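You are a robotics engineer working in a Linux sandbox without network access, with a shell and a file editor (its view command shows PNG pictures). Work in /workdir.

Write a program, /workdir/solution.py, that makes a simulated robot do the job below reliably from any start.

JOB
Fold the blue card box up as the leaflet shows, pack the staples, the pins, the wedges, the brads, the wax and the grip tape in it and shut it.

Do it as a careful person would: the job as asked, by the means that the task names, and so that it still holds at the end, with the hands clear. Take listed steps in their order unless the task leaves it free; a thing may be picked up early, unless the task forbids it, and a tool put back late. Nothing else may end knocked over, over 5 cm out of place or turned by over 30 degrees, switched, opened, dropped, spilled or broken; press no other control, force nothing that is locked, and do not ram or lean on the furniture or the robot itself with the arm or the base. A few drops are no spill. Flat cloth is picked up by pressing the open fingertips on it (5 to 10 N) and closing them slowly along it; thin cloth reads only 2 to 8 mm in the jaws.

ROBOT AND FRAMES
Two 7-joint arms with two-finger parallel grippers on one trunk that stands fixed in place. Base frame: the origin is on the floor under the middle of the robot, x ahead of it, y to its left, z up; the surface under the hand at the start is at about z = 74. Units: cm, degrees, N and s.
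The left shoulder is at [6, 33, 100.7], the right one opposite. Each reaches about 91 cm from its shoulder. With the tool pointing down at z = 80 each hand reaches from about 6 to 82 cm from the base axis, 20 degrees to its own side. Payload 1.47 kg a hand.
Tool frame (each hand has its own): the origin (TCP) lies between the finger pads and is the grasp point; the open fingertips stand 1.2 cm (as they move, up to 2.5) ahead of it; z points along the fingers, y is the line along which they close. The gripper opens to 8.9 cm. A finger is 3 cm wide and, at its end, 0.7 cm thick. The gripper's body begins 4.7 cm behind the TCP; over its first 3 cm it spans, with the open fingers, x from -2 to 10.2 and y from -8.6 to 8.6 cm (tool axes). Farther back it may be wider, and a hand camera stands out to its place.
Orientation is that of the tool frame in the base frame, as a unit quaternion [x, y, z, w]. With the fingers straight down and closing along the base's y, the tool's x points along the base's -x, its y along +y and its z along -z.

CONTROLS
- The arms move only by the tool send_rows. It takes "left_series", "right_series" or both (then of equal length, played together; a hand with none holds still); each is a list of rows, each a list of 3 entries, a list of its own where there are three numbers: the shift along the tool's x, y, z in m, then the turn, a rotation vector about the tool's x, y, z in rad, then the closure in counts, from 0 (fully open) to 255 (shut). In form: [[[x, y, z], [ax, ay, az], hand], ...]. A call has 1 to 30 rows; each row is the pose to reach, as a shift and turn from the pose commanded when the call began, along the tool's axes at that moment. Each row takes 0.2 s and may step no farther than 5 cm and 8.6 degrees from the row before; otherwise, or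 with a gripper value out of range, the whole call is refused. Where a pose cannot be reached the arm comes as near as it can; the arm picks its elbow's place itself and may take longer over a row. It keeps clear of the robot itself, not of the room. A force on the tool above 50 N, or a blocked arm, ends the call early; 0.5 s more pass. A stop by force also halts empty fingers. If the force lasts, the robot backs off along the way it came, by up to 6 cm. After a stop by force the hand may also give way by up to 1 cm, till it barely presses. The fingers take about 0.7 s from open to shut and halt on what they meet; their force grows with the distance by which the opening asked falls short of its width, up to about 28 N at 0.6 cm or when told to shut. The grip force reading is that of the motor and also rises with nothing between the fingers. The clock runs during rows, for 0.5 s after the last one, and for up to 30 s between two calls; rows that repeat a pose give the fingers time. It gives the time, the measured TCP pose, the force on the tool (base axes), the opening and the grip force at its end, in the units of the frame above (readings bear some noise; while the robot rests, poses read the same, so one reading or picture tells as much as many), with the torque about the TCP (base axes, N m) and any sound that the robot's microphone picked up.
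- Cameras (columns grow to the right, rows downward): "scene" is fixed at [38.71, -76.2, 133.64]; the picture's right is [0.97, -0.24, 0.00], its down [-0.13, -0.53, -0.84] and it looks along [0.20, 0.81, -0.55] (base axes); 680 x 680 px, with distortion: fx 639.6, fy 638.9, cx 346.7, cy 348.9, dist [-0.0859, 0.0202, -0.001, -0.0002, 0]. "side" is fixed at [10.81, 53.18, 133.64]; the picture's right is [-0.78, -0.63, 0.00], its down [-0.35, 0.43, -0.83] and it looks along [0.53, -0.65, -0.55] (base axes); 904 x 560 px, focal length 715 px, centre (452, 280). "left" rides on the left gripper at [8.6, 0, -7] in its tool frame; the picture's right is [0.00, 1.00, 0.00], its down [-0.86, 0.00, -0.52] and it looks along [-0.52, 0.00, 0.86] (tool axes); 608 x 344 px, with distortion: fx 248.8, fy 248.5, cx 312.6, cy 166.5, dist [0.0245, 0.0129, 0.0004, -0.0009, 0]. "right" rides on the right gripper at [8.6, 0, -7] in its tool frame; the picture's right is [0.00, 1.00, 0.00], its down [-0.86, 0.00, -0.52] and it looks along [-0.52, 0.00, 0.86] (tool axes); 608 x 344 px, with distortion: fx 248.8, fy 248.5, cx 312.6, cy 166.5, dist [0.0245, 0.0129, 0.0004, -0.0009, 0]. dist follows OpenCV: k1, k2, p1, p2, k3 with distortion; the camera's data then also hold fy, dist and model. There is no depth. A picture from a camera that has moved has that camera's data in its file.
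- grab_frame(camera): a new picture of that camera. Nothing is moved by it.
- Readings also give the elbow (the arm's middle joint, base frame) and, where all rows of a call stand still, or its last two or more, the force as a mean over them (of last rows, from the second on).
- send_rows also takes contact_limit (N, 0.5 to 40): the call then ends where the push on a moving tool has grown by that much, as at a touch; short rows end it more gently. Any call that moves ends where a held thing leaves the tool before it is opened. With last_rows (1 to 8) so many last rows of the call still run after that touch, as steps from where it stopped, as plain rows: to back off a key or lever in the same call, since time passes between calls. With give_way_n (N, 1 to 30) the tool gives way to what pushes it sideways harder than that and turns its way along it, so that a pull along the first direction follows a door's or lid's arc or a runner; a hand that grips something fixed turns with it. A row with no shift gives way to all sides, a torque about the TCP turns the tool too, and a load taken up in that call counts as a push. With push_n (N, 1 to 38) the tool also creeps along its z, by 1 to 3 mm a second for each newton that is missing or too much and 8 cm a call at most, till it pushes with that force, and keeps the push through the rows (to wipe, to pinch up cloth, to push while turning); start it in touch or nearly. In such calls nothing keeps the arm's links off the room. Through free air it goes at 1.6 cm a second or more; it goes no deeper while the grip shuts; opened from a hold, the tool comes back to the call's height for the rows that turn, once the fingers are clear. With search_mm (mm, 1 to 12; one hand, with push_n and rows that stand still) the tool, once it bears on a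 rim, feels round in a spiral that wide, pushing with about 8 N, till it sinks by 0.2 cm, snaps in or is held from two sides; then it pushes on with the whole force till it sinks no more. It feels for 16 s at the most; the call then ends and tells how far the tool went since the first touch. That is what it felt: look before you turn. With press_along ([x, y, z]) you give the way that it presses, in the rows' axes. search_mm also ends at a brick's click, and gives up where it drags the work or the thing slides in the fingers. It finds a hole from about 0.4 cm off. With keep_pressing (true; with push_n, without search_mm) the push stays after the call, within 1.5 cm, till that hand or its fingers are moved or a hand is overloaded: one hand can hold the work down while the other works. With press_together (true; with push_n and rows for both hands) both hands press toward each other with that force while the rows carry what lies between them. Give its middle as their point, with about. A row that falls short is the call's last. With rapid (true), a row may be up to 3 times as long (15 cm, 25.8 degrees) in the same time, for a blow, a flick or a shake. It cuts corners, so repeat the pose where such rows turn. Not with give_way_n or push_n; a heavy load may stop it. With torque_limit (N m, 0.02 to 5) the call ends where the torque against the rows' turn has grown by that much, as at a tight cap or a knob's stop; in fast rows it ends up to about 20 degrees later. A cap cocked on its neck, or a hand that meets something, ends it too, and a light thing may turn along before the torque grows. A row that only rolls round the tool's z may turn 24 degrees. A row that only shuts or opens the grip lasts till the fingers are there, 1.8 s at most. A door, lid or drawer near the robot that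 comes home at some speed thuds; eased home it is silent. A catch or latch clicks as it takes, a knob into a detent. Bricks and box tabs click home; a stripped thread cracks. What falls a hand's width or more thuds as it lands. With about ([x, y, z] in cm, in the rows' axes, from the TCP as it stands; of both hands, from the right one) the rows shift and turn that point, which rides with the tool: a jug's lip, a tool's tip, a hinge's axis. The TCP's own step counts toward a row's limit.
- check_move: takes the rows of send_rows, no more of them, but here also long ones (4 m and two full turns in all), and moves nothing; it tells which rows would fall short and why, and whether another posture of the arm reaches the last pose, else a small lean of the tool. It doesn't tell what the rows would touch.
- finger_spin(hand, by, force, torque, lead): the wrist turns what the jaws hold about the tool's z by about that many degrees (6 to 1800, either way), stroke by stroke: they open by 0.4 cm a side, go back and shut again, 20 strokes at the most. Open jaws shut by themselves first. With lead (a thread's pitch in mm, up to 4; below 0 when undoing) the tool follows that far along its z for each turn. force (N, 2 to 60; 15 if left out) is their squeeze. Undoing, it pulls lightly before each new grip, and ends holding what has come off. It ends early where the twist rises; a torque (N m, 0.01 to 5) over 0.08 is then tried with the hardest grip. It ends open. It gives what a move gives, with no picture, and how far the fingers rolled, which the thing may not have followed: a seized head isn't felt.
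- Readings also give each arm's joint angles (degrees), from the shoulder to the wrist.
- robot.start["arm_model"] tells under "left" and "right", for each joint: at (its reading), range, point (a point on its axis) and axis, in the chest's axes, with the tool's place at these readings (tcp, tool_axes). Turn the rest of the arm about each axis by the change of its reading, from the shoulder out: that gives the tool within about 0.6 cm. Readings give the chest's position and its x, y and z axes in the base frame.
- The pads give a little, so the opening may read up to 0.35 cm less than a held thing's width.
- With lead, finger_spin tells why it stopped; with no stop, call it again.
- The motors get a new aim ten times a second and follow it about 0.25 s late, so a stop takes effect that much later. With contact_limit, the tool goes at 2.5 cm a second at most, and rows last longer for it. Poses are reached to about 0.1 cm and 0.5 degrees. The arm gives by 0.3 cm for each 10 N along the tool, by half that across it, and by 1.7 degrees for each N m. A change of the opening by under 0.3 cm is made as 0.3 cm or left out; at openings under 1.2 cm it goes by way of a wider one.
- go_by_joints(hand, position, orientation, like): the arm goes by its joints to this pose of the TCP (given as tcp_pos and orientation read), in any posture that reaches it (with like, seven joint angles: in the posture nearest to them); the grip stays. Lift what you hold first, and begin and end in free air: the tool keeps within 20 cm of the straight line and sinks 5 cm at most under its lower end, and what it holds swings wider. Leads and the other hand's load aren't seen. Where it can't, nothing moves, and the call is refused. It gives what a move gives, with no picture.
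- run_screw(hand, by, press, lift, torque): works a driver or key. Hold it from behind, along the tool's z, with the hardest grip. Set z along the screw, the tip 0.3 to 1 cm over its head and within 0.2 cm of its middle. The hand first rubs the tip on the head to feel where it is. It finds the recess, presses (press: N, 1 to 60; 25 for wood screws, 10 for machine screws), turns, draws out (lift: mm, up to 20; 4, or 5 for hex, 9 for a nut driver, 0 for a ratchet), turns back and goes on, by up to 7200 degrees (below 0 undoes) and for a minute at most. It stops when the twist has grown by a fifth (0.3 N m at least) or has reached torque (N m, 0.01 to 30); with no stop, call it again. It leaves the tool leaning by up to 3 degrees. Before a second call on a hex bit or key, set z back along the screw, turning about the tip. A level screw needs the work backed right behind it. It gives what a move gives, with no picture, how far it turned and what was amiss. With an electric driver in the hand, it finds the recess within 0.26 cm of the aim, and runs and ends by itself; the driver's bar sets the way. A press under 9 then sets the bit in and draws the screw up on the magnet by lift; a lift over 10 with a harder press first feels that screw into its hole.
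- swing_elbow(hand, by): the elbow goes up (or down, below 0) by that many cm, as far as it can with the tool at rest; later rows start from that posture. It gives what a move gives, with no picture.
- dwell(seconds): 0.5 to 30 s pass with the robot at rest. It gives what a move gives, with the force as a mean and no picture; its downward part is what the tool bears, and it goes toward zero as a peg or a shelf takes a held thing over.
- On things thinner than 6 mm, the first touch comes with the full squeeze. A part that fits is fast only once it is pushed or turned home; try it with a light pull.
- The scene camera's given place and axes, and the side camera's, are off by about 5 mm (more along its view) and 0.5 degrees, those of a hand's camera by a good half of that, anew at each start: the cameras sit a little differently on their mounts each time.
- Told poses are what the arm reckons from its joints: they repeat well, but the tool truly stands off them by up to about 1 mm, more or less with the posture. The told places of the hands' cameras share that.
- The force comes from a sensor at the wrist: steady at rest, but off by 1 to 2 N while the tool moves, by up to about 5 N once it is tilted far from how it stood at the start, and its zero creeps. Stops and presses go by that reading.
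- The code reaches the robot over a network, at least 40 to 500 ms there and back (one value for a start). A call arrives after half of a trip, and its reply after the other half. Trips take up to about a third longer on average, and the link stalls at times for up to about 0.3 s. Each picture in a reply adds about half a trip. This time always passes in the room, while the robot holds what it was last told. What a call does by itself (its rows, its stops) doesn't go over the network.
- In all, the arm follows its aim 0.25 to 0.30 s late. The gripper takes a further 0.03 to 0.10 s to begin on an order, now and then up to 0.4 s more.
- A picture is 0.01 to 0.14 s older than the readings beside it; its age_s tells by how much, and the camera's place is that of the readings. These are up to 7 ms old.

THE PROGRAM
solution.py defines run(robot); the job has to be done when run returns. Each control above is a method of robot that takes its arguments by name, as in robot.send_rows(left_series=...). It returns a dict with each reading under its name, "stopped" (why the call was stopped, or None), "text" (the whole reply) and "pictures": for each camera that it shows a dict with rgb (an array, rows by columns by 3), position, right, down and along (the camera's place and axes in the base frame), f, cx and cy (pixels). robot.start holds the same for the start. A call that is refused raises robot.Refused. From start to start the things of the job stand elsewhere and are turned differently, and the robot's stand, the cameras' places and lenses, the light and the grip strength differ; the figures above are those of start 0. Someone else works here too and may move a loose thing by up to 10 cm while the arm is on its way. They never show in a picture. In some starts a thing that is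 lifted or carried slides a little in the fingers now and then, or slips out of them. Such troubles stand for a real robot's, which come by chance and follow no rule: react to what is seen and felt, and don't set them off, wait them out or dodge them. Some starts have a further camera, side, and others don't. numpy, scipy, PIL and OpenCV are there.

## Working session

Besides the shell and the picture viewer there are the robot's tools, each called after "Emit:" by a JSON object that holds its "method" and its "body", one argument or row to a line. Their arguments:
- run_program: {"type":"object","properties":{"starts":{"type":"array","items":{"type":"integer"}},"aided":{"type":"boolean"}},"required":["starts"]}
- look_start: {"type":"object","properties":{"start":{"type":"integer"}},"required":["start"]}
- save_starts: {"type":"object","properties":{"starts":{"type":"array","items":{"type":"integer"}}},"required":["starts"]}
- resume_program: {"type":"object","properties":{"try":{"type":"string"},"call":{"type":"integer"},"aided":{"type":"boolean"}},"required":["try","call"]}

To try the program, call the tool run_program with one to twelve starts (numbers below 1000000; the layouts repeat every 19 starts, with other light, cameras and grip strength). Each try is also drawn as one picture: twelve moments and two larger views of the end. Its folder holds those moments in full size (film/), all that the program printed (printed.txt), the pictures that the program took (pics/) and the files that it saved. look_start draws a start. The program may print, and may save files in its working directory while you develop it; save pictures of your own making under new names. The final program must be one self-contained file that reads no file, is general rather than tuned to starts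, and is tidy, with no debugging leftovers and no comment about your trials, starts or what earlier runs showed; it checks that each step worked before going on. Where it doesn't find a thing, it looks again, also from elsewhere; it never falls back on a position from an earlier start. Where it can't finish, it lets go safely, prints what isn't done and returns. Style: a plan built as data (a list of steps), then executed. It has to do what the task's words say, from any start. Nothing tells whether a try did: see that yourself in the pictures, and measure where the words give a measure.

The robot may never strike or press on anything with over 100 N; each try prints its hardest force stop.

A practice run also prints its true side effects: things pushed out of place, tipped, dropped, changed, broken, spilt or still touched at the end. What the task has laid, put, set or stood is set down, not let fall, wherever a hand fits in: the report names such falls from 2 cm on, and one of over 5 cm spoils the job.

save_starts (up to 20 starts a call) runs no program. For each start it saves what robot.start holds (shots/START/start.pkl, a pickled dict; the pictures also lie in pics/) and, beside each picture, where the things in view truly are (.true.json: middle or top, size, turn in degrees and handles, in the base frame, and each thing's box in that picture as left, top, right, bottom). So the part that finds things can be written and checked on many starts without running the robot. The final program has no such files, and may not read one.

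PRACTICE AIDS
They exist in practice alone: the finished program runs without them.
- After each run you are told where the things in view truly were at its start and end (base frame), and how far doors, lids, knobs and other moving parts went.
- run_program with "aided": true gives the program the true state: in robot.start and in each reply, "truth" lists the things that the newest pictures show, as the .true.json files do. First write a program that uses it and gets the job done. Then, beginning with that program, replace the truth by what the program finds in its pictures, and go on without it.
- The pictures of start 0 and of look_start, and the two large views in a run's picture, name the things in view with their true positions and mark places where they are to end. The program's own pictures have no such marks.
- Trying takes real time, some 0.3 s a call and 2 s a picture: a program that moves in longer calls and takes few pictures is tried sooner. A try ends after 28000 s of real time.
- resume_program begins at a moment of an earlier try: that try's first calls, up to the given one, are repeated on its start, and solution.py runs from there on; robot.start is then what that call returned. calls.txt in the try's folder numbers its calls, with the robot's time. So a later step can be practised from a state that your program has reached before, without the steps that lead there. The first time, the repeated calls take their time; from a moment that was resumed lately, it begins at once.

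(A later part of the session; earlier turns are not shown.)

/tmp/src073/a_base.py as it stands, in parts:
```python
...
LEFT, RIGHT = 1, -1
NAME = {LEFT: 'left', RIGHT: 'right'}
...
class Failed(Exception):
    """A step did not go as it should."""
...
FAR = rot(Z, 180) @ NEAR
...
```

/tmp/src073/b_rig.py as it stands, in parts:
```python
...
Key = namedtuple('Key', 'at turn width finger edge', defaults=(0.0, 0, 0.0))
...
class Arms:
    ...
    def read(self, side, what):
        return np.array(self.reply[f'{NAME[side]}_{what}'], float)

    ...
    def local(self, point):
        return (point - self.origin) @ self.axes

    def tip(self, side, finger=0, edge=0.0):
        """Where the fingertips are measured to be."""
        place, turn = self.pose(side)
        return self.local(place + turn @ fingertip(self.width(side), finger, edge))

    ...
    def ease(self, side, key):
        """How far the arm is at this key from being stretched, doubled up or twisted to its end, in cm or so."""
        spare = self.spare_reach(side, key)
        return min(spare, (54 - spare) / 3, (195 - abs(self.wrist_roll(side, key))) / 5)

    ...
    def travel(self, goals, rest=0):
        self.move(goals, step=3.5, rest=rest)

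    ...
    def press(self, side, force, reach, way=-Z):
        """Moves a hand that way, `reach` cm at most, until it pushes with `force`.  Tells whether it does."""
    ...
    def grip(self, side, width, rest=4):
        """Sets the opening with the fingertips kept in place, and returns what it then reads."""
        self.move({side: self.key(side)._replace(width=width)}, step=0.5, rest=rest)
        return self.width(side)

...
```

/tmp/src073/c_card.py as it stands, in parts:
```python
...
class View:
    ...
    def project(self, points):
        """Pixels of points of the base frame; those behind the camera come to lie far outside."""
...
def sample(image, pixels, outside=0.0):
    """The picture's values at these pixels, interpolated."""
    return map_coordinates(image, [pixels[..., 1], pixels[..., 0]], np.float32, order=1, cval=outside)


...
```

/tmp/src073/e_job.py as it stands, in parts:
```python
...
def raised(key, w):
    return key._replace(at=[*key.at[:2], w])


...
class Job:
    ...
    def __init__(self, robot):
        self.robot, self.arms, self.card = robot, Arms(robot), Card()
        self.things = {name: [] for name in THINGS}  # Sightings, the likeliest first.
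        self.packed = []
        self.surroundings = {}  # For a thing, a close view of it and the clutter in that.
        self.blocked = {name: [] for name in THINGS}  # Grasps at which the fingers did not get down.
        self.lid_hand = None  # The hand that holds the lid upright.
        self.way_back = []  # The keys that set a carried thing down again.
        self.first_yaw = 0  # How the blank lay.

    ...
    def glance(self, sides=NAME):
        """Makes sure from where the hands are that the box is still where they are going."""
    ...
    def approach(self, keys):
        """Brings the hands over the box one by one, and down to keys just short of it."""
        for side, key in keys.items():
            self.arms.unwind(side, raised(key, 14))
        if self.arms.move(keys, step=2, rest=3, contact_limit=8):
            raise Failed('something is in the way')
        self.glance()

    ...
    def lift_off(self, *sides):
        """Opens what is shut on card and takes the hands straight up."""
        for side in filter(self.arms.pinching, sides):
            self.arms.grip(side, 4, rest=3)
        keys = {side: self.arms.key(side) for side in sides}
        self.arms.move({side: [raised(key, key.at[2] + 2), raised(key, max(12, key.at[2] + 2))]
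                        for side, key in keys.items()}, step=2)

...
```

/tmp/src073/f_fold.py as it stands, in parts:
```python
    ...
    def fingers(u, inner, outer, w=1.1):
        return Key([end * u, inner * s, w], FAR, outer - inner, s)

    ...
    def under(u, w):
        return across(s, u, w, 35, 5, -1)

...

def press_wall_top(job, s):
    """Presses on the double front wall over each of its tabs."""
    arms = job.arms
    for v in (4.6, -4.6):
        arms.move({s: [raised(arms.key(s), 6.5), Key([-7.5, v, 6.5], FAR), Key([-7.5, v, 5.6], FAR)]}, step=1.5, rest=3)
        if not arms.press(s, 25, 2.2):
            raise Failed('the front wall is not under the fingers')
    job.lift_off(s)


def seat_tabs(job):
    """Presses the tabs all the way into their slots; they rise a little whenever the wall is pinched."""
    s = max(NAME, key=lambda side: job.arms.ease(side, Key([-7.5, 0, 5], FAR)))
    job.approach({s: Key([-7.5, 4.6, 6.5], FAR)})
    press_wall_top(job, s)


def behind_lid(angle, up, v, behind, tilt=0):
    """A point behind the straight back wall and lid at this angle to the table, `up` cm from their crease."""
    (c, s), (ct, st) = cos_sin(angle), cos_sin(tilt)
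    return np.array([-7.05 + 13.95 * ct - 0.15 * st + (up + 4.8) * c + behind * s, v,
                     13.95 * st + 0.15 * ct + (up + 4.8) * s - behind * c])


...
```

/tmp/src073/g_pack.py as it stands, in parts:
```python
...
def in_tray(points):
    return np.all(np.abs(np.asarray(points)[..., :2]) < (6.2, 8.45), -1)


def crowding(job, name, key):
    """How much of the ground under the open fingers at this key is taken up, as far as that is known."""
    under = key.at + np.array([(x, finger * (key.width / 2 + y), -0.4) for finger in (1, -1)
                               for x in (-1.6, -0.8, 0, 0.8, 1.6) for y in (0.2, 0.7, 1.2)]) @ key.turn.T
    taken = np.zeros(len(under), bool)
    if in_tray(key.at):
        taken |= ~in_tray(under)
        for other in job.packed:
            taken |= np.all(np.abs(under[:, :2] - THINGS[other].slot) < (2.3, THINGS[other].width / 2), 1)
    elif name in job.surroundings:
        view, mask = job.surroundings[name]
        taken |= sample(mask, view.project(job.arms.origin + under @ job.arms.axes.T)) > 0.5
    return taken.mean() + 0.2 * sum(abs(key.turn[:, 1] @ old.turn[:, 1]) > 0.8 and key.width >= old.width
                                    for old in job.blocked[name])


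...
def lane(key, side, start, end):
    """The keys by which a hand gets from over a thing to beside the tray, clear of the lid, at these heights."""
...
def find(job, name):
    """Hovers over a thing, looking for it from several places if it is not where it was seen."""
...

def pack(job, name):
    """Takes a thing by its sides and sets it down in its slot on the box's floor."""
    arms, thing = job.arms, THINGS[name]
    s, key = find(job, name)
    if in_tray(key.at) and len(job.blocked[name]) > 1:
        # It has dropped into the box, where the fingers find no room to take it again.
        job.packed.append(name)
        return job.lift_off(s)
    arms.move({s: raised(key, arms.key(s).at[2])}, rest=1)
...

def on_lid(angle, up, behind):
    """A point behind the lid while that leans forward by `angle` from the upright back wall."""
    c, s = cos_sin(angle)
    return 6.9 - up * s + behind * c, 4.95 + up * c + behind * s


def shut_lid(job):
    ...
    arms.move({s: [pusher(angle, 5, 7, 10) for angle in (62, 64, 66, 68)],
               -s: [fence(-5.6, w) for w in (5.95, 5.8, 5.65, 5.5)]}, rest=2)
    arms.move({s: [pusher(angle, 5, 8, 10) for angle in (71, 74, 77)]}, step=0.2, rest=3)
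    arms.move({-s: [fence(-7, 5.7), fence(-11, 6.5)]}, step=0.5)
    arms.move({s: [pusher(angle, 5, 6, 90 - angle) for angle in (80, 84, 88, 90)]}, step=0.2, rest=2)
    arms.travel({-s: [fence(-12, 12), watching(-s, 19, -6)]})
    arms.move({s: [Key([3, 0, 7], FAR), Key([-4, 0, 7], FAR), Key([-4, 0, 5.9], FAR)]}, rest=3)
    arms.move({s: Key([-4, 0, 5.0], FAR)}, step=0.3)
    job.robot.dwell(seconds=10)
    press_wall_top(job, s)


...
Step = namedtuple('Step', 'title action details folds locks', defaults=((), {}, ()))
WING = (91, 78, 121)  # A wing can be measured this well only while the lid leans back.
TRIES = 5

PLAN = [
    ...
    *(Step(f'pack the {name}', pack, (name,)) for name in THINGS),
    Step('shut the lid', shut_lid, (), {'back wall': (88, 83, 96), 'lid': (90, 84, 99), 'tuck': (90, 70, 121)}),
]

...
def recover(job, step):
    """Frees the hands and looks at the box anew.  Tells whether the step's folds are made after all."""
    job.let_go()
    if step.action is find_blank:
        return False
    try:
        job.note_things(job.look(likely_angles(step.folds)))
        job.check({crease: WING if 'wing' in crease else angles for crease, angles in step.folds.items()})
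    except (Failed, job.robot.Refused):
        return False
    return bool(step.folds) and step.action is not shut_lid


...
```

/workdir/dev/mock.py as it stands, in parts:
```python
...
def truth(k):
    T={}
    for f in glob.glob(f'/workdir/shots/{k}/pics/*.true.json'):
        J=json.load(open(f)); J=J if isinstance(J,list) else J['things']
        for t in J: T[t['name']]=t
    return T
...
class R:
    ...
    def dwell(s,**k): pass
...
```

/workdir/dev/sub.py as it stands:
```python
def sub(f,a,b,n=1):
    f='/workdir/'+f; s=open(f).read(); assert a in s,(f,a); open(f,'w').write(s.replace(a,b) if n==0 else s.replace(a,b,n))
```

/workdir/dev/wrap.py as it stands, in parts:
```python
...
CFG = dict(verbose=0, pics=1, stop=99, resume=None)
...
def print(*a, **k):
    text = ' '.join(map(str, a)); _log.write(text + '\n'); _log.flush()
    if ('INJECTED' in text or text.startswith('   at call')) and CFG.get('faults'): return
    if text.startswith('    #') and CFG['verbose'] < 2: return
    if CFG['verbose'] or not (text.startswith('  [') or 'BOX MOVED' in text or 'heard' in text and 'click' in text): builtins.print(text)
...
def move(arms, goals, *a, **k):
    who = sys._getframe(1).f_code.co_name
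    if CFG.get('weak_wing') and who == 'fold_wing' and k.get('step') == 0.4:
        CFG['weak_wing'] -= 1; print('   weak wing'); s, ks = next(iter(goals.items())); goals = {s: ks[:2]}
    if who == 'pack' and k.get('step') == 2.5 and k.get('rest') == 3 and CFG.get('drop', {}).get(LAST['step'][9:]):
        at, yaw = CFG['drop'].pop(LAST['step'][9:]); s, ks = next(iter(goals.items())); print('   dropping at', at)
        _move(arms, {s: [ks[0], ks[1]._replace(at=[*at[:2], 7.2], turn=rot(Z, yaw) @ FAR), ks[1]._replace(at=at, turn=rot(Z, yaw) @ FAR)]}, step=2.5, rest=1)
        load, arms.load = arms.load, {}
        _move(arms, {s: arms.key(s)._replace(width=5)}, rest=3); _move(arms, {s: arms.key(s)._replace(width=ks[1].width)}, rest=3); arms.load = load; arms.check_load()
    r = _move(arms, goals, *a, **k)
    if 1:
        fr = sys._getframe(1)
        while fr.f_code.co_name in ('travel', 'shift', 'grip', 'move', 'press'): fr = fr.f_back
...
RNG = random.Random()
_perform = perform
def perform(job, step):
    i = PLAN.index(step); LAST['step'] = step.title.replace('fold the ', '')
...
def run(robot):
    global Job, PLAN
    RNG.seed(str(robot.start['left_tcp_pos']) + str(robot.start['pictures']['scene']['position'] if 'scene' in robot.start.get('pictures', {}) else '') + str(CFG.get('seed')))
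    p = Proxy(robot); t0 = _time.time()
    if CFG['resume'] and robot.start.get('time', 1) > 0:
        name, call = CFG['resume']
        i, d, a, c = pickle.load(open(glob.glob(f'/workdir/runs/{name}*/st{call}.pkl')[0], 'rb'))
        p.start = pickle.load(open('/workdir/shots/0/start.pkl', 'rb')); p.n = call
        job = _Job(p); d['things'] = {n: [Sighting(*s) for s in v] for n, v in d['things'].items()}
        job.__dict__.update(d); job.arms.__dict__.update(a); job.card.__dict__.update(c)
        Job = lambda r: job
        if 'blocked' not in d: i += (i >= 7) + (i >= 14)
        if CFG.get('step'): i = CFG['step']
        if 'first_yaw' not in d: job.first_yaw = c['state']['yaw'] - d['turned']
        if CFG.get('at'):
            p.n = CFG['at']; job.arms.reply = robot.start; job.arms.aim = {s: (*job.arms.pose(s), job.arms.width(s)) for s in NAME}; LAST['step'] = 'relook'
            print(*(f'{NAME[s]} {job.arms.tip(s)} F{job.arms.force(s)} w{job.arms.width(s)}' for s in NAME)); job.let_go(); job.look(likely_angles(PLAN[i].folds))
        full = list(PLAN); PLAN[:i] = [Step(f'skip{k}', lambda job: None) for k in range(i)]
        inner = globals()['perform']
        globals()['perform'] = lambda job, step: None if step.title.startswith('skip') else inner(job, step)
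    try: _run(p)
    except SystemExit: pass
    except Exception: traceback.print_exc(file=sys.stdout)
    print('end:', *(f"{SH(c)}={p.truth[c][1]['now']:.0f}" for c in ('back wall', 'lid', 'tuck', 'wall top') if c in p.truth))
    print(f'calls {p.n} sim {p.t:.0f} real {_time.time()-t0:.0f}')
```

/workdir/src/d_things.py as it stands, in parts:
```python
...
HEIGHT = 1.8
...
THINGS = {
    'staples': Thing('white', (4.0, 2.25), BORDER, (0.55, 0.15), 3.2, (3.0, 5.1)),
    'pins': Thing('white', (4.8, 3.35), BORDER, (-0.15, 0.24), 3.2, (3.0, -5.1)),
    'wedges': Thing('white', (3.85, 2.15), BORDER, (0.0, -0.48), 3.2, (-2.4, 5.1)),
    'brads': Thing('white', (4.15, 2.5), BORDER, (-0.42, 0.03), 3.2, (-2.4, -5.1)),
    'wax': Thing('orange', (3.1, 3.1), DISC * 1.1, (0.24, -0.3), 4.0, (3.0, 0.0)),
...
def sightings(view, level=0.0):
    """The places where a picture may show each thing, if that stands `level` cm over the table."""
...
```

```bash
cd /workdir; python3 - <<'E'
exec(open('/workdir/dev/sub.py').read())
sub('src/e_job.py', "        self.packed = []\n", "        self.packed = {}  # Where each packed thing lies on the box's floor.\n")
sub('src/g_pack.py', """        for other in job.packed:
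            taken |= np.all(np.abs(under[:, :2] - THINGS[other].slot) < (2.3, THINGS[other].width / 2), 1)""",
"""        for other, place in job.packed.items():
            taken |= np.all(np.abs(under[:, :2] - place) < (2.3, THINGS[other].width / 2), 1)""")
s=open('src/g_pack.py').read()
a=s.index('def pack(job, name):'); b=s.index('def on_lid(angle')
s=s[:a]+'''def pick_up(job, name, s, key):
    """Takes a thing by its sides and carries it, low over the table, to the tray's rim."""
    arms, thing = job.arms, THINGS[name]
    arms.move({s: raised(key, arms.key(s).at[2])}, rest=1)
    if arms.move({s: key}, step=0.5, rest=1, contact_limit=5):
        job.blocked[name].append(key)
        raise Failed(f'the fingers do not get round the {name}')
    if abs(arms.grip(s, thing.width - 0.7) - thing.width) > 0.3:
        arms.grip(s, key.width)
        job.blocked[name].append(key)
        raise Failed(f'the {name} is not in the fingers')
    arms.load, key = {s: thing.width}, key._replace(width=thing.width - 0.7)
    way = lane(key, s, 4.2, 4.2)
    way.append(raised(way[-1], 7.2))
    job.way_back = [way[0], key]
    arms.move({s: way}, step=2.5)
    job.way_back = [*reversed(way), key]


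def free_slot(job, name):
    """The place on the box's floor nearest to a thing's slot that keeps clear of what is packed."""
    def cost(place):
        overlap = sum(max(0, min((5.4, 4.4) - np.abs(place - other))) for other in job.packed.values())
        return 8 * overlap + np.linalg.norm(place - THINGS[name].slot)

    return min((np.array([u, v]) for u in np.arange(-3.2, 3.3, 0.2) for v in (-5.1, 0, 5.1)), key=cost)


def set_down(job, name, s):
    """Lowers a carried thing on the box's floor, and returns where it is then seen to lie."""
    arms, thing, slot = job.arms, THINGS[name], free_slot(job, name)
    over = Key([*slot, 7.2], FAR, arms.key(s).width)
    arms.move({s: [arms.key(s)._replace(turn=FAR), over]}, step=2.5, rest=3)
    # The thing may have slid along between the fingers.
    view = job.glance()[0 if s == LEFT else 1]
    offsets = [arms.local(found.at) - over.at for found in sightings(view, 6.3)[name]]
    slid = np.clip(min((offset[0] for offset in offsets if abs(offset[1]) < 1), key=abs, default=0), -1.2, 1.2)
    for shift in (0, -0.8, 0.8, 0):
        down = over._replace(at=[slot[0] + shift - slid, slot[1], 3.6])
        arms.move({s: [raised(arms.key(s), 7.2), raised(down, 7.2), down]}, step=1.5, rest=2, contact_limit=5)
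        arms.move({s: raised(down, 0.6)}, step=0.3, rest=1, contact_limit=3)
        if arms.tip(s)[2] < 1.65:
            break
    if arms.tip(s)[2] > 3.3:  # Up to this height the lid shuts even over a thing that lies on another.
        raise Failed(f'the {name} does not get down into the box')
    arms.load, slot = {}, slot + (shift, 0)
    arms.grip(s, thing.width + 0.5)
    arms.move({s: raised(arms.key(s), 4.5)}, step=1.5)
    arms.move({s: raised(arms.key(s), 9)._replace(width=7)}, step=2, rest=3)
    view = job.view(NAME[s])
    arms.travel({s: raised(arms.key(s), 14)})
    for found in sorted(sightings(view, 0.3)[name], key=lambda found: found.doubt):
        if np.linalg.norm(arms.local(found.at)[:2] - slot) < 2:
            return arms.local(found.at)[:2]
    top = np.pad(slot + thing.ring, ((0, 0), (0, 1)), constant_values=HEIGHT + 0.3)
    if sample(view.evidence, view.project(arms.origin + top @ arms.axes.T)).mean() > 0.7:
        job.things[name] = []
        raise Failed(f'the {name} is not seen in its place')
    return slot


def pack(job, name):
    s, key = find(job, name)
    if in_tray(key.at) and len(job.blocked[name]) > 1:
        # It has dropped into the box, where the fingers find no room to take it again.
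        job.packed[name] = np.array(key.at[:2])
        job.lift_off(s)
    else:
        pick_up(job, name, s, key)
        job.packed[name] = set_down(job, name, s)


'''+s[b:]
open('src/g_pack.py','w').write(s)
# dev wrapper
sub('dev/wrap.py', """    if who == 'pack' and k.get('step') == 2.5""", """    if who == 'set_down' and k.get('step') == 2.5""")
sub('dev/wrap.py', """        job.__dict__.update(d);""", """        if isinstance(d['packed'], list): d['packed'] = {n: np.array(THINGS[n].slot) for n in d['packed']}
        job.__dict__.update(d);""")
sub('dev/wrap.py', """_perform = perform
""", """_free_slot, _set_down = free_slot, set_down
def free_slot(job, name):
    return _free_slot(job, name) + CFG.get('bias', {}).get(name, 0)
def set_down(job, name, s):
    r = _set_down(job, name, s); t = job.robot.truth.get(name)
    print(f"  [{name} packed at", r, 'truly', job.arms.local(np.array(t[1]['centre'])) if t else None, ']')
    return np.array(THINGS[name].slot) if CFG.get('blind') else r
_perform = perform
""")
E
grep -n "def \|slot" dev/mock.py | head -40; ls runs | grep -E "^07[012]" | tr '\n' ' '; ls runs/072_start60/st*.pkl
```

```text
5:def truth(k):
14:    def dwell(s,**k): pass
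15:    def swing_elbow(s,**k): pass
17:def pts(aim):
21:def play(self,paths,limits):
35:def wr(s,side,key):
47:def unwind(self,side,key):
67:    sightings=lambda v,level=0:TH if level==0 else {n:[Sighting(0,job.arms.origin+job.arms.axes@[*t.slot,2],0)] for n,t in THINGS.items()}
070_start72 071_start72 072_start57 072_start58 072_start59 072_start60 072_start61 072_start63 072_start64 072_start65 072_start66 072_start67 072_start69 072_start70 runs/072_start60/st110.pkl
runs/072_start60/st133.pkl
runs/072_start60/st167.pkl
runs/072_start60/st18.pkl
runs/072_start60/st205.pkl
runs/072_start60/st223.pkl
runs/072_start60/st242.pkl
runs/072_start60/st261.pkl
runs/072_start60/st282.pkl
runs/072_start60/st297.pkl
runs/072_start60/st318.pkl
runs/072_start60/st336.pkl
runs/072_start60/st350.pkl
runs/072_start60/st368.pkl
runs/072_start60/st394.pkl
runs/072_start60/st428.pkl
runs/072_start60/st454.pkl
runs/072_start60/st480.pkl
runs/072_start60/st506.pkl
runs/072_start60/st52.pkl
runs/072_start60/st532.pkl
runs/072_start60/st88.pkl
```

```bash
cd /workdir; dev/b "verbose=1, resume=('072_start60',368), blind=1, bias={'staples':[-1.1,0],'pins':[-1.6,0],'wax':[-1.8,0]}, tries=2"
```

```text
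(no output)
```

Emit:
{"method": "resume_program", "body": {
  "try": "072_start60",
  "call": 368,
  "aided": true
}}

```text
start 60: the program ran to its end; ended at 1129 s after 204 calls; force stops 0; side effects: none; picture: runs/074_start60/film.png
truly, at the start (base frame, cm): blue card box middle [45.9, -11.0, 74.1], turned -123.0 degrees; staples middle [31.6, 6.2, 74.9], turned -73.0 degrees; blue card box inside top [46.1, -11.1, 74.3], turned -123.0 degrees; pins middle [35.4, -32.6, 74.9], turned 95.0 degrees; wedges middle [54.2, 9.2, 74.9], turned 93.0 degrees; brads middle [62.7, -38.6, 74.9], turned -114.0 degrees; wax middle [32.0, -40.6, 74.9], turned -112.0 degrees; grip tape middle [47.3, 12.3, 74.9], turned -91.0 degrees; leather grip middle [42.5, -48.0, 74.9], turned -90.0 degrees; blue card box right back ear middle [47.8, -25.3, 74.1], turned to 0.0 degrees (shut 90.0, open 0.0); blue card box right side middle [39.9, -20.4, 74.1], turned to 0.0 degrees (shut 90.0, open 0.0); stop collar middle [50.5, -48.0, 74.6], turned -90.0 degrees; blue card box left front ear middle [43.9, 3.4, 74.1], turned to -0.0 degrees (shut 90.0, open 0.0); blue card box right lid wing middle [56.0, -29.4, 74.1], turned to 0.0 degrees (shut 90.0, open 0.0); blue card box inner wall middle [33.5, -3.1, 74.1], turned to 0.0 degrees (shut 90.0, open 0.0); blue card box wall top middle [35.8, -4.5, 74.1], turned to -0.0 degrees (shut 90.0, open 0.0)
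truly, at the end (base frame, cm): blue card box middle [46.4, -11.4, 74.1], turned -124.0 degrees; staples middle [51.2, -8.2, 75.2], turned -35.0 degrees; blue card box inside top [46.5, -11.5, 74.3], turned -124.0 degrees; pins middle [44.9, -16.7, 75.2], turned 146.0 degrees; wedges middle [47.1, -5.4, 75.2], turned 145.0 degrees; brads middle [40.9, -14.4, 75.2], turned 146.0 degrees; wax middle [47.8, -12.3, 75.2], turned -128.0 degrees; grip tape middle [43.8, -9.8, 75.2], turned -89.0 degrees; blue card box left lid wing middle [51.3, -4.7, 77.1], turned to 88.1 degrees (shut 90.0, open 0.0); blue card box right lid wing middle [42.2, -18.4, 77.1], turned to 90.5 degrees (shut 90.0, open 0.0); blue card box left side middle [51.2, -4.2, 76.6], turned to 89.3 degrees (shut 90.0, open 0.0); blue card box right side middle [41.6, -18.6, 76.6], turned to 89.3 degrees (shut 90.0, open 0.0); blue card box left back ear middle [55.2, -10.1, 76.6], turned to 89.4 degrees (shut 90.0, open 0.0); blue card box right back ear middle [48.5, -20.0, 76.6], turned to 89.4 degrees (shut 90.0, open 0.0); blue card box lid middle [46.9, -11.8, 78.9], turned to 92.5 degrees (shut 90.0, open 0.0); blue card box left front ear middle [44.1, -2.9, 76.6], turned to 89.6 degrees (shut 90.0, open 0.0)
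truly, parts that move: blue card box right back ear turns from 90 (shut) to 0 (open) degrees: 0 at the start, -13.7 to 157.9 on the way, 89.4 at the end; blue card box right side turns from 90 (shut) to 0 (open) degrees: 0 at the start, 0 to 141.1 on the way, 89.3 at the end; blue card box left front ear turns from 90 (shut) to 0 (open) degrees: -0 at the start, -9.7 to 153.6 on the way, 89.6 at the end; blue card box right lid wing turns from 90 (shut) to 0 (open) degrees: 0 at the start, 0 to 161.7 on the way, 90.5 at the end; blue card box inner wall turns from 90 (shut) to 0 (open) degrees: 0 at the start, 0 to 123.8 on the way, 95.8 at the end; blue card box wall top turns from 90 (shut) to 0 (open) degrees: -0 at the start, -0 to 84.7 on the way, 84.7 at the end; blue card box right front ear turns from 90 (shut) to 0 (open) degrees: -0 at the start, -13.7 to 154.2 on the way, 89.6 at the end; blue card box back wall turns from 90 (shut) to 0 (open) degrees: -0 at the start, -0.1 to 90.5 on the way, 89.3 at the end
ow lies on the row's line, as far along as 
  [pins packed at [ 1.53 -5.03] truly [ 1.67 -5.05  1.2 ] ]
  [428 t=848 v4] pack the pins: q=0.82 err(-0.0,-0.1,-1) at(46,-12,-34) bw=38 tuck=56 lbe=89/87 lw=90/88 rw=93/91
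   glance v5 q=0.85 d= [-0.12 -0.2   0.61]
   stop[445] stopped in row 5 (left hand): the force on the tool changed by as much as was asked; the commanded pose now lies on the row's line, as far along as th
   stop[447] stopped in row 10 (left hand): the force on the tool changed by as much as was asked; the commanded pose now lies on the row's line, as far along as t
  [wedges packed at [-3.03  4.67] truly [-2.94  4.97  1.2 ] ]
  [456 t=895 v6] pack the wedges: q=0.79 err(0.0,-0.1,-1) at(46,-12,-34) bw=39 tuck=49 lbe=89/87 lw=90/88 rw=93/90
   glance v7 q=0.84 d= [-0.04 -0.05  0.4 ]
   stop[473] stopped in row 4 (right hand): the force on the tool changed by as much as was asked; the commanded pose now lies on the row's line, as far along as t
   stop[475] stopped in row 10 (right hand): the force on the tool changed by as much as was asked; the commanded pose now lies on the row's line, as far along as 
  [brads packed at [-3.15 -5.07] truly [-3.01 -5.05  1.2 ] ]
  [484 t=949 v8] pack the brads: q=0.81 err(0.0,-0.1,-1) at(46,-12,-34) bw=38 tuck=55 lbe=90/87 lw=90/88 rw=93/90
   glance v9 q=0.83 d= [-0.01 -0.06  0.42]
   stop[501] stopped in row 11 (right hand): the force on the tool changed by as much as was asked; the commanded pose now lies on the row's line, as far along as 
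  [wax packed at [1.37 0.07] truly [1.48 0.11 1.2 ] ]
  [510 t=991 v10] pack the wax: q=0.81 err(0.0,-0.1,-1) at(46,-12,-34) bw=38 tuck=56 lbe=90/87 lw=90/88 rw=93/90
   glance v11 q=0.85 d= [-0.16 -0.21  0.7 ]
   stop[527] stopped in row 6 (left hand): the force on the tool changed by as much as was asked; the commanded pose now lies on the row's line, as far along as th
   stop[529] stopped in row 11 (left hand): the force on the tool changed by as much as was asked; the commanded pose now lies on the row's line, as far along as t
  [grip tape packed at [-3.38 -0.36] truly [-3.09 -0.06  1.2 ] ]
  [538 t=1037 v12] pack the grip tape: q=0.80 err(-0.0,-0.1,-1) at(46,-12,-34) bw=38 tuck=55 lbe=90/87 lw=90/88 rw=93/90
   glance v13 q=0.87 d= [ 0.16  0.22 -0.15]
  [572 t=1128 v14] shut the lid: q=0.87 err(0.0,-0.0,-0) at(46,-11,-34) bw=87 lid=93/92 lbe=88/89 lw=90/88 rw=93/90
The box is folded, packed and shut.
end: bw=89 lid=92 tuck=86 wt=85
calls 572 sim 1128 real 438
```

```bash
cd /workdir; cat > solution.py <<'E'
import numpy as np, cv2
def show(r, t):
    print(t, r.get('time'), r['right_tcp_pos'], r['right_contact_force'], r.get('right_mean force'), r['right_torque'], r['right_joint angles'], r['right_elbow'], r.get('stopped'), r.get('heard'))
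def run(robot):
    show(robot.start, 'start')
    for cam in ('scene','left','right'):
        r = robot.grab_frame(camera=cam)
    for t in r.get('truth', []):
        if t['name'] == 'blue card box': print(t)
    for k in range(6):
        r = robot.send_rows(right_series=[[[0,0,0.002],[0,0,0],255]]*3); show(r, k)
        if r['stopped']: break
    for cam in ('scene','left','right'):
        r = robot.grab_frame(camera=cam)
E
```

```text
(no output)
```

Emit:
{"method": "resume_program", "body": {
  "try": "073_start73",
  "call": 574,
  "aided": true
}}

```text
start 73: the program ran to its end; ended at 1188 s after 12 calls; force stops 0; side effects: spares box roll is still touched; picture: runs/075_start73/film.png
truly, at the start (base frame, cm): blue card box middle [47.9, -5.6, 74.1], turned -104.0 degrees; staples middle [39.2, 12.6, 74.9], turned -55.0 degrees; blue card box inside top [48.1, -5.7, 74.3], turned -104.0 degrees; pins middle [36.5, -35.6, 74.9], turned -124.0 degrees; wedges middle [63.3, 16.3, 74.9], turned 113.0 degrees; brads middle [43.9, -25.5, 74.9], turned -46.0 degrees; wax middle [30.3, 5.6, 74.9], turned -165.0 degrees; grip tape middle [32.0, 18.4, 74.9], turned -22.0 degrees; blue card box right side middle [45.3, -16.4, 74.1], turned to 0.0 degrees (shut 90.0, open 0.0); blue card box right front ear middle [36.1, -14.1, 74.1], turned to -0.0 degrees (shut 90.0, open 0.0); blue card box left front ear middle [41.3, 7.3, 74.1], turned to -0.0 degrees (shut 90.0, open 0.0); blue card box right back ear middle [54.3, -18.6, 74.1], turned to 0.0 degrees (shut 90.0, open 0.0); blue card box front wall middle [38.8, -3.4, 74.1], turned to -0.0 degrees (shut 90.0, open 0.0); blue card box left side middle [50.5, 5.1, 74.1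], turned to 0.0 degrees (shut 90.0, open 0.0); blue card box wall top middle [36.2, -2.8, 74.1], turned to -0.0 degrees (shut 90.0, open 0.0); blue card box back wall middle [57.0, -7.8, 74.1], turned to -0.0 degrees (shut 90.0, open 0.0)
truly, at the end (base frame, cm): blue card box middle [48.4, -5.5, 74.1], turned -104.0 degrees; staples middle [53.1, -1.1, 75.2], turned -15.0 degrees; blue card box inside top [48.6, -5.5, 74.3], turned -104.0 degrees; pins middle [50.0, -11.2, 75.2], turned 165.0 degrees; wedges middle [48.1, 0.2, 75.2], turned 165.0 degrees; brads middle [45.1, -10.0, 75.2], turned -14.0 degrees; wax middle [51.9, -6.3, 75.2], turned -136.0 degrees; blue card box right front ear middle [40.7, -9.4, 76.6], turned to 90.1 degrees (shut 90.0, open 0.0); blue card box wall top middle [42.1, -3.9, 78.9], turned to 90.1 degrees (shut 90.0, open 0.0); blue card box front wall middle [41.8, -3.8, 76.6], turned to 90.6 degrees (shut 90.0, open 0.0); blue card box inner wall middle [42.4, -3.9, 76.6], turned to 90.3 degrees (shut 90.0, open 0.0); blue card box lid flap middle [42.8, -4.0, 76.7], turned to 84.6 degrees (shut 90.0, open 0.0); blue card box lid middle [49.1, -5.6, 78.8], turned to 93.9 degrees (shut 90.0, open 0.0); blue card box right lid wing middle [46.9, -13.5, 77.0], turned to 91.1 degrees (shut 90.0, open 0.0); blue card box right side middle [46.3, -13.9, 76.6], turned to 89.4 degrees (shut 90.0, open 0.0); blue card box left front ear middle [43.5, 1.7, 76.6], turned to 90.1 degrees (shut 90.0, open 0.0)
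truly, parts that move: blue card box right side turns from 90 (shut) to 0 (open) degrees: 0 at the start, 0 to 138 on the way, 89.4 at the end; blue card box right front ear turns from 90 (shut) to 0 (open) degrees: -0 at the start, -7.2 to 152.7 on the way, 90.1 at the end; blue card box left front ear turns from 90 (shut) to 0 (open) degrees: -0 at the start, -8 to 153.1 on the way, 90.1 at the end; blue card box right back ear turns from 90 (shut) to 0 (open) degrees: 0 at the start, -7.1 to 158.2 on the way, 89.5 at the end; blue card box front wall turns from 90 (shut) to 0 (open) degrees: -0 at the start, -0.3 to 92.2 on the way, 90.6 at the end; blue card box left side turns from 90 (shut) to 0 (open) degrees: 0 at the start, 0 to 138.4 on the way, 89.3 at the end; blue card box wall top turns from 90 (shut) to 0 (open) degrees: -0 at the start, -0 to 90.1 on the way, 90.1 at the end; blue card box back wall turns from 90 (shut) to 0 (open) degrees: -0 at the start, -0.3 to 90.5 on the way, 89.3 at the end
start 1177.6 [40.14, -8.23, 81.59] [-3.9, -3.0, 10.9] [-3.9, -2.94, 10.79] [-0.28, -0.15, -0.06] [64.6, 6.3, -28.4, 138.3, 5.2, 36.0, 46.7] [11.6, -27.01, 129.31] None None
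{'name': 'blue card box', 'centre': [48.4, -5.5, 74.1], 'size': [17.3, 13.8, 0.3], 'yaw': -104.0, 'tilt': 0, 'foot_top_z': [74.0, 74.3]}
0 1179.8 [40.16, -8.22, 81.56] [-5.7, -4.5, 15.6] [-5.86, -4.4, 15.54] [-0.3, -0.09, -0.09] [64.5, 6.4, -28.4, 138.3, 5.2, 36.0, 46.7] [11.6, -27.01, 129.31] None None
1 1181.2 [40.16, -8.22, 81.55] [-7.2, -4.4, 19.7] [-7.31, -4.42, 19.81] [-0.33, -0.13, -0.09] [64.5, 6.4, -28.4, 138.4, 5.2, 35.7, 46.7] [11.6, -27.01, 129.31] None None
2 1182.5 [40.18, -8.21, 81.54] [-9.0, -5.7, 24.3] [-9.03, -5.67, 24.33] [-0.36, -0.12, -0.1] [64.5, 6.4, -28.4, 138.4, 5.2, 35.7, 46.7] [11.6, -27.01, 129.31] None None
3 1183.9 [40.19, -8.2, 81.53] [-9.1, -7.4, 28.7] [-9.24, -7.54, 28.52] [-0.44, -0.12, -0.1] [64.6, 6.5, -28.4, 138.4, 5.1, 35.5, 46.9] [11.6, -26.91, 129.29] None None
4 1185.3 [40.21, -8.19, 81.52] [-10.2, -8.0, 31.2] [-10.24, -8.29, 31.46] [-0.46, -0.14, -0.11] [64.6, 6.5, -28.4, 138.4, 5.2, 35.5, 46.9] [11.69, -26.89, 129.29] None None
5 1186.7 [40.23, -8.17, 81.51] [-12.0, -9.5, 36.1] [-12.09, -9.56, 36.28] [-0.47, -0.11, -0.11] [64.6, 6.6, -28.4, 138.3, 5.2, 35.5, 46.9] [11.69, -26.89, 129.29] None None
```

```bash
cd /workdir; cat > solution.py <<'E'
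import numpy as np, cv2
def show(r, t):
    print(t, r.get('time'), r['right_tcp_pos'], r['right_contact_force'], r.get('right_mean force'), r['right_torque'], r['right_joint angles'], r['right_elbow'], r.get('stopped'), r.get('heard'))
def run(robot):
    by = (25 - 10.79 - 0.0) / 26 / 100
    r = robot.send_rows(right_series=[[[0,0,by/2],[0,0,0],255]] + [[[0,0,by],[0,0,0],255]]*4); show(r, 'a')
    print(r['text'][-700:])
    for k in range(4):
        r = robot.dwell(seconds=1); show(r, k)
E
```

```text
(no output)
```

Emit:
{"method": "resume_program", "body": {
  "try": "073_start73",
  "call": 574
}}

```text
start 73: the program ran to its end; ended at 1186 s after 5 calls; force stops 0; side effects: spares box roll is still touched; picture: runs/076_start73/film.png
truly, at the start (base frame, cm): blue card box middle [47.9, -5.6, 74.1], turned -104.0 degrees; staples middle [39.2, 12.6, 74.9], turned -55.0 degrees; blue card box inside top [48.1, -5.7, 74.3], turned -104.0 degrees; pins middle [36.5, -35.6, 74.9], turned -124.0 degrees; wedges middle [63.3, 16.3, 74.9], turned 113.0 degrees; brads middle [43.9, -25.5, 74.9], turned -46.0 degrees; wax middle [30.3, 5.6, 74.9], turned -165.0 degrees; grip tape middle [32.0, 18.4, 74.9], turned -22.0 degrees; blue card box right side middle [45.3, -16.4, 74.1], turned to 0.0 degrees (shut 90.0, open 0.0); blue card box right front ear middle [36.1, -14.1, 74.1], turned to -0.0 degrees (shut 90.0, open 0.0); blue card box left front ear middle [41.3, 7.3, 74.1], turned to -0.0 degrees (shut 90.0, open 0.0); blue card box right back ear middle [54.3, -18.6, 74.1], turned to 0.0 degrees (shut 90.0, open 0.0); blue card box front wall middle [38.8, -3.4, 74.1], turned to -0.0 degrees (shut 90.0, open 0.0);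 blue card box left side middle [50.5, 5.1, 74.1], turned to 0.0 degrees (shut 90.0, open 0.0); blue card box wall top middle [36.2, -2.8, 74.1], turned to -0.0 degrees (shut 90.0, open 0.0); blue card box back wall middle [57.0, -7.8, 74.1], turned to -0.0 degrees (shut 90.0, open 0.0)
truly, at the end (base frame, cm): blue card box middle [48.5, -5.5, 74.1], turned -104.0 degrees; blue card box inside top [48.6, -5.5, 74.3], turned -104.0 degrees; blue card box wall top middle [42.1, -3.9, 79.0], turned to 85.4 degrees (shut 90.0, open 0.0); blue card box front wall middle [41.8, -3.8, 76.6], turned to 90.6 degrees (shut 90.0, open 0.0); blue card box inner wall middle [42.4, -3.9, 76.6], turned to 95.1 degrees (shut 90.0, open 0.0); blue card box lid flap middle [42.8, -4.0, 76.7], turned to 84.7 degrees (shut 90.0, open 0.0); blue card box lid middle [49.1, -5.6, 78.8], turned to 93.7 degrees (shut 90.0, open 0.0); blue card box right lid wing middle [46.9, -13.5, 77.0], turned to 91.1 degrees (shut 90.0, open 0.0); blue card box right side middle [46.3, -13.9, 76.6], turned to 89.4 degrees (shut 90.0, open 0.0); blue card box left lid wing middle [50.9, 2.4, 77.0], turned to 89.6 degrees (shut 90.0, open 0.0); blue card box back wall middle [55.3, -7.2, 76.6], turned to 87.6 degrees (shut 90.0, open 0.0); blue card box left side middle [50.6, 3.0, 76.6], turned to 89.4 degrees (shut 90.0, open 0.0); leather grip middle [42.5, -43.0, 74.9], turned -90.0 degrees; stop collar middle [50.5, -43.0, 74.6], turned -90.0 degrees; cap nut middle [59.0, -42.5, 75.0], turned -90.0 degrees; brass ferrule middle [43.5, -49.5, 74.4], turned -90.0 degrees
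truly, parts that move: blue card box right side turns from 90 (shut) to 0 (open) degrees: 0 at the start, 0 to 89.4 on the way, 89.4 at the end; blue card box right front ear turns from 90 (shut) to 0 (open) degrees: -0 at the start, -0 to 90.1 on the way, 90.1 at the end; blue card box left front ear turns from 90 (shut) to 0 (open) degrees: -0 at the start, -0 to -0 on the way, -0 at the end; blue card box right back ear turns from 90 (shut) to 0 (open) degrees: 0 at the start, 0 to 0 on the way, 0 at the end; blue card box front wall turns from 90 (shut) to 0 (open) degrees: -0 at the start, -0 to 90.6 on the way, 90.6 at the end; blue card box left side turns from 90 (shut) to 0 (open) degrees: 0 at the start, 0 to 89.4 on the way, 89.4 at the end; blue card box wall top turns from 90 (shut) to 0 (open) degrees: -0 at the start, -0 to 85.4 on the way, 85.4 at the end; blue card box back wall turns from 90 (shut) to 0 (open) degrees: -0 at the start, -0 to 88.2 on the way, 87.6 at the end
a 1179.4 [40.19, -8.18, 81.55] [-6.4, -5.5, 21.6] [-6.89, -5.69, 21.79] [-0.37, -0.15, -0.09] [64.6, 6.4, -28.4, 138.4, 5.1, 35.6, 46.9] [11.6, -27.01, 129.31] None None
: [0.02, -0.05, -0.01]
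left_gripper_width: 0.0
left_finger_force: 19.6
left_joint angles: [-30.1, -2.5, 48.2, 125.1, 16.4, 57.0, 84.6]
left_elbow: [9.9, 30.69, 130.11]
right_tcp_pos: [40.19, -8.18, 81.55]
right_orientation: [0.992, -0.128, 0.004, -0.002]
right_contact_force: [-6.4, -5.5, 21.6]
right_mean force: [-6.89, -5.69, 21.79]
right_torque: [-0.37, -0.15, -0.09]
right_gripper_width: 0.0
right_finger_force: 18.2
right_joint angles: [64.6, 6.4, -28.4, 138.4, 5.1, 35.6, 46.9]
right_elbow: [11.6, -27.01, 129.31]
right joints allow a turn about the tool's z of: [170.0, -220.0]
chest position: [-0.04, -0.0, 100.69]
chest axes: [[1.0, 0.0, 0.0004], [0.0, 1.0, 0.0001], [-0.0004, -0.0001, 1.0]]
0 1181.1 [40.2, -8.18, 81.56] [-6.4, -5.2, 21.3] [-6.36, -5.46, 21.53] [-0.36, -0.18, -0.08] [64.6, 6.4, -28.4, 138.4, 5.1, 35.6, 46.9] [11.6, -27.01, 129.31] None None
1 1182.8 [40.21, -8.17, 81.56] [-6.0, -4.9, 21.3] [-6.13, -5.24, 21.35] [-0.38, -0.16, -0.1] [64.6, 6.4, -28.4, 138.4, 5.2, 35.6, 46.9] [11.6, -27.01, 129.31] None None
2 1184.5 [40.22, -8.16, 81.56] [-5.9, -4.8, 21.0] [-5.89, -4.97, 21.17] [-0.37, -0.18, -0.09] [64.6, 6.4, -28.4, 138.4, 5.2, 35.5, 46.9] [11.6, -27.01, 129.31] None None
3 1186.2 [40.23, -8.15, 81.56] [-5.7, -4.7, 20.9] [-5.68, -4.78, 21.04] [-0.33, -0.19, -0.09] [64.6, 6.5, -28.4, 138.4, 5.2, 35.5, 46.8] [11.61, -26.92, 129.29] None None
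```

```bash
cd /workdir; python3 - <<'E'
exec(open('/workdir/dev/sub.py').read())
sub('src/g_pack.py', """    job.robot.dwell(seconds=10)
    press_wall_top(job, s)
""", """    job.robot.dwell(seconds=10)
    job.lift_off(s)
""")
sub('src/g_pack.py', """    Step('shut the lid', shut_lid, (), {'back wall': (88, 83, 96), 'lid': (90, 84, 99), 'tuck': (90, 70, 121)}),
""", """    Step('shut the lid', shut_lid, (), SHUT),
    Step('press the tabs home a last time', seat_tabs, (), SHUT),
""")
sub('src/g_pack.py', """TRIES = 5
""", """SHUT = {'back wall': (88, 83, 96), 'lid': (90, 84, 99), 'tuck': (90, 70, 121)}
TRIES = 5
""")
sub('src/g_pack.py', "and step.action is not shut_lid", "and step.folds is not SHUT")
s=open('src/f_fold.py').read()
a=s.index('def press_wall_top(job, s):'); b=s.index('def behind_lid(')
s=s[:a]+'''def seat_tabs(job):
    """Presses on the double front wall over each tab; they rise a little in their slots whenever it is handled."""
    arms = job.arms
    s = max(NAME, key=lambda side: arms.ease(side, Key([-7.5, 0, 5], FAR)))
    job.approach({s: Key([-7.5, 4.6, 6.5], FAR)})
    for v in (4.6, -4.6):
        arms.move({s: [raised(arms.key(s), 6.5), Key([-7.5, v, 6.5], FAR), Key([-7.5, v, 5.6], FAR)]}, step=1.5, rest=3)
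        if not arms.press(s, 25, 2.2):
            raise Failed('the front wall is not under the fingers')
    job.lift_off(s)


'''+s[b:]
open('src/f_fold.py','w').write(s)
E
grep -n press_wall_top src/*.py; dev/b "verbose=0"
```

```text
(no output)
```

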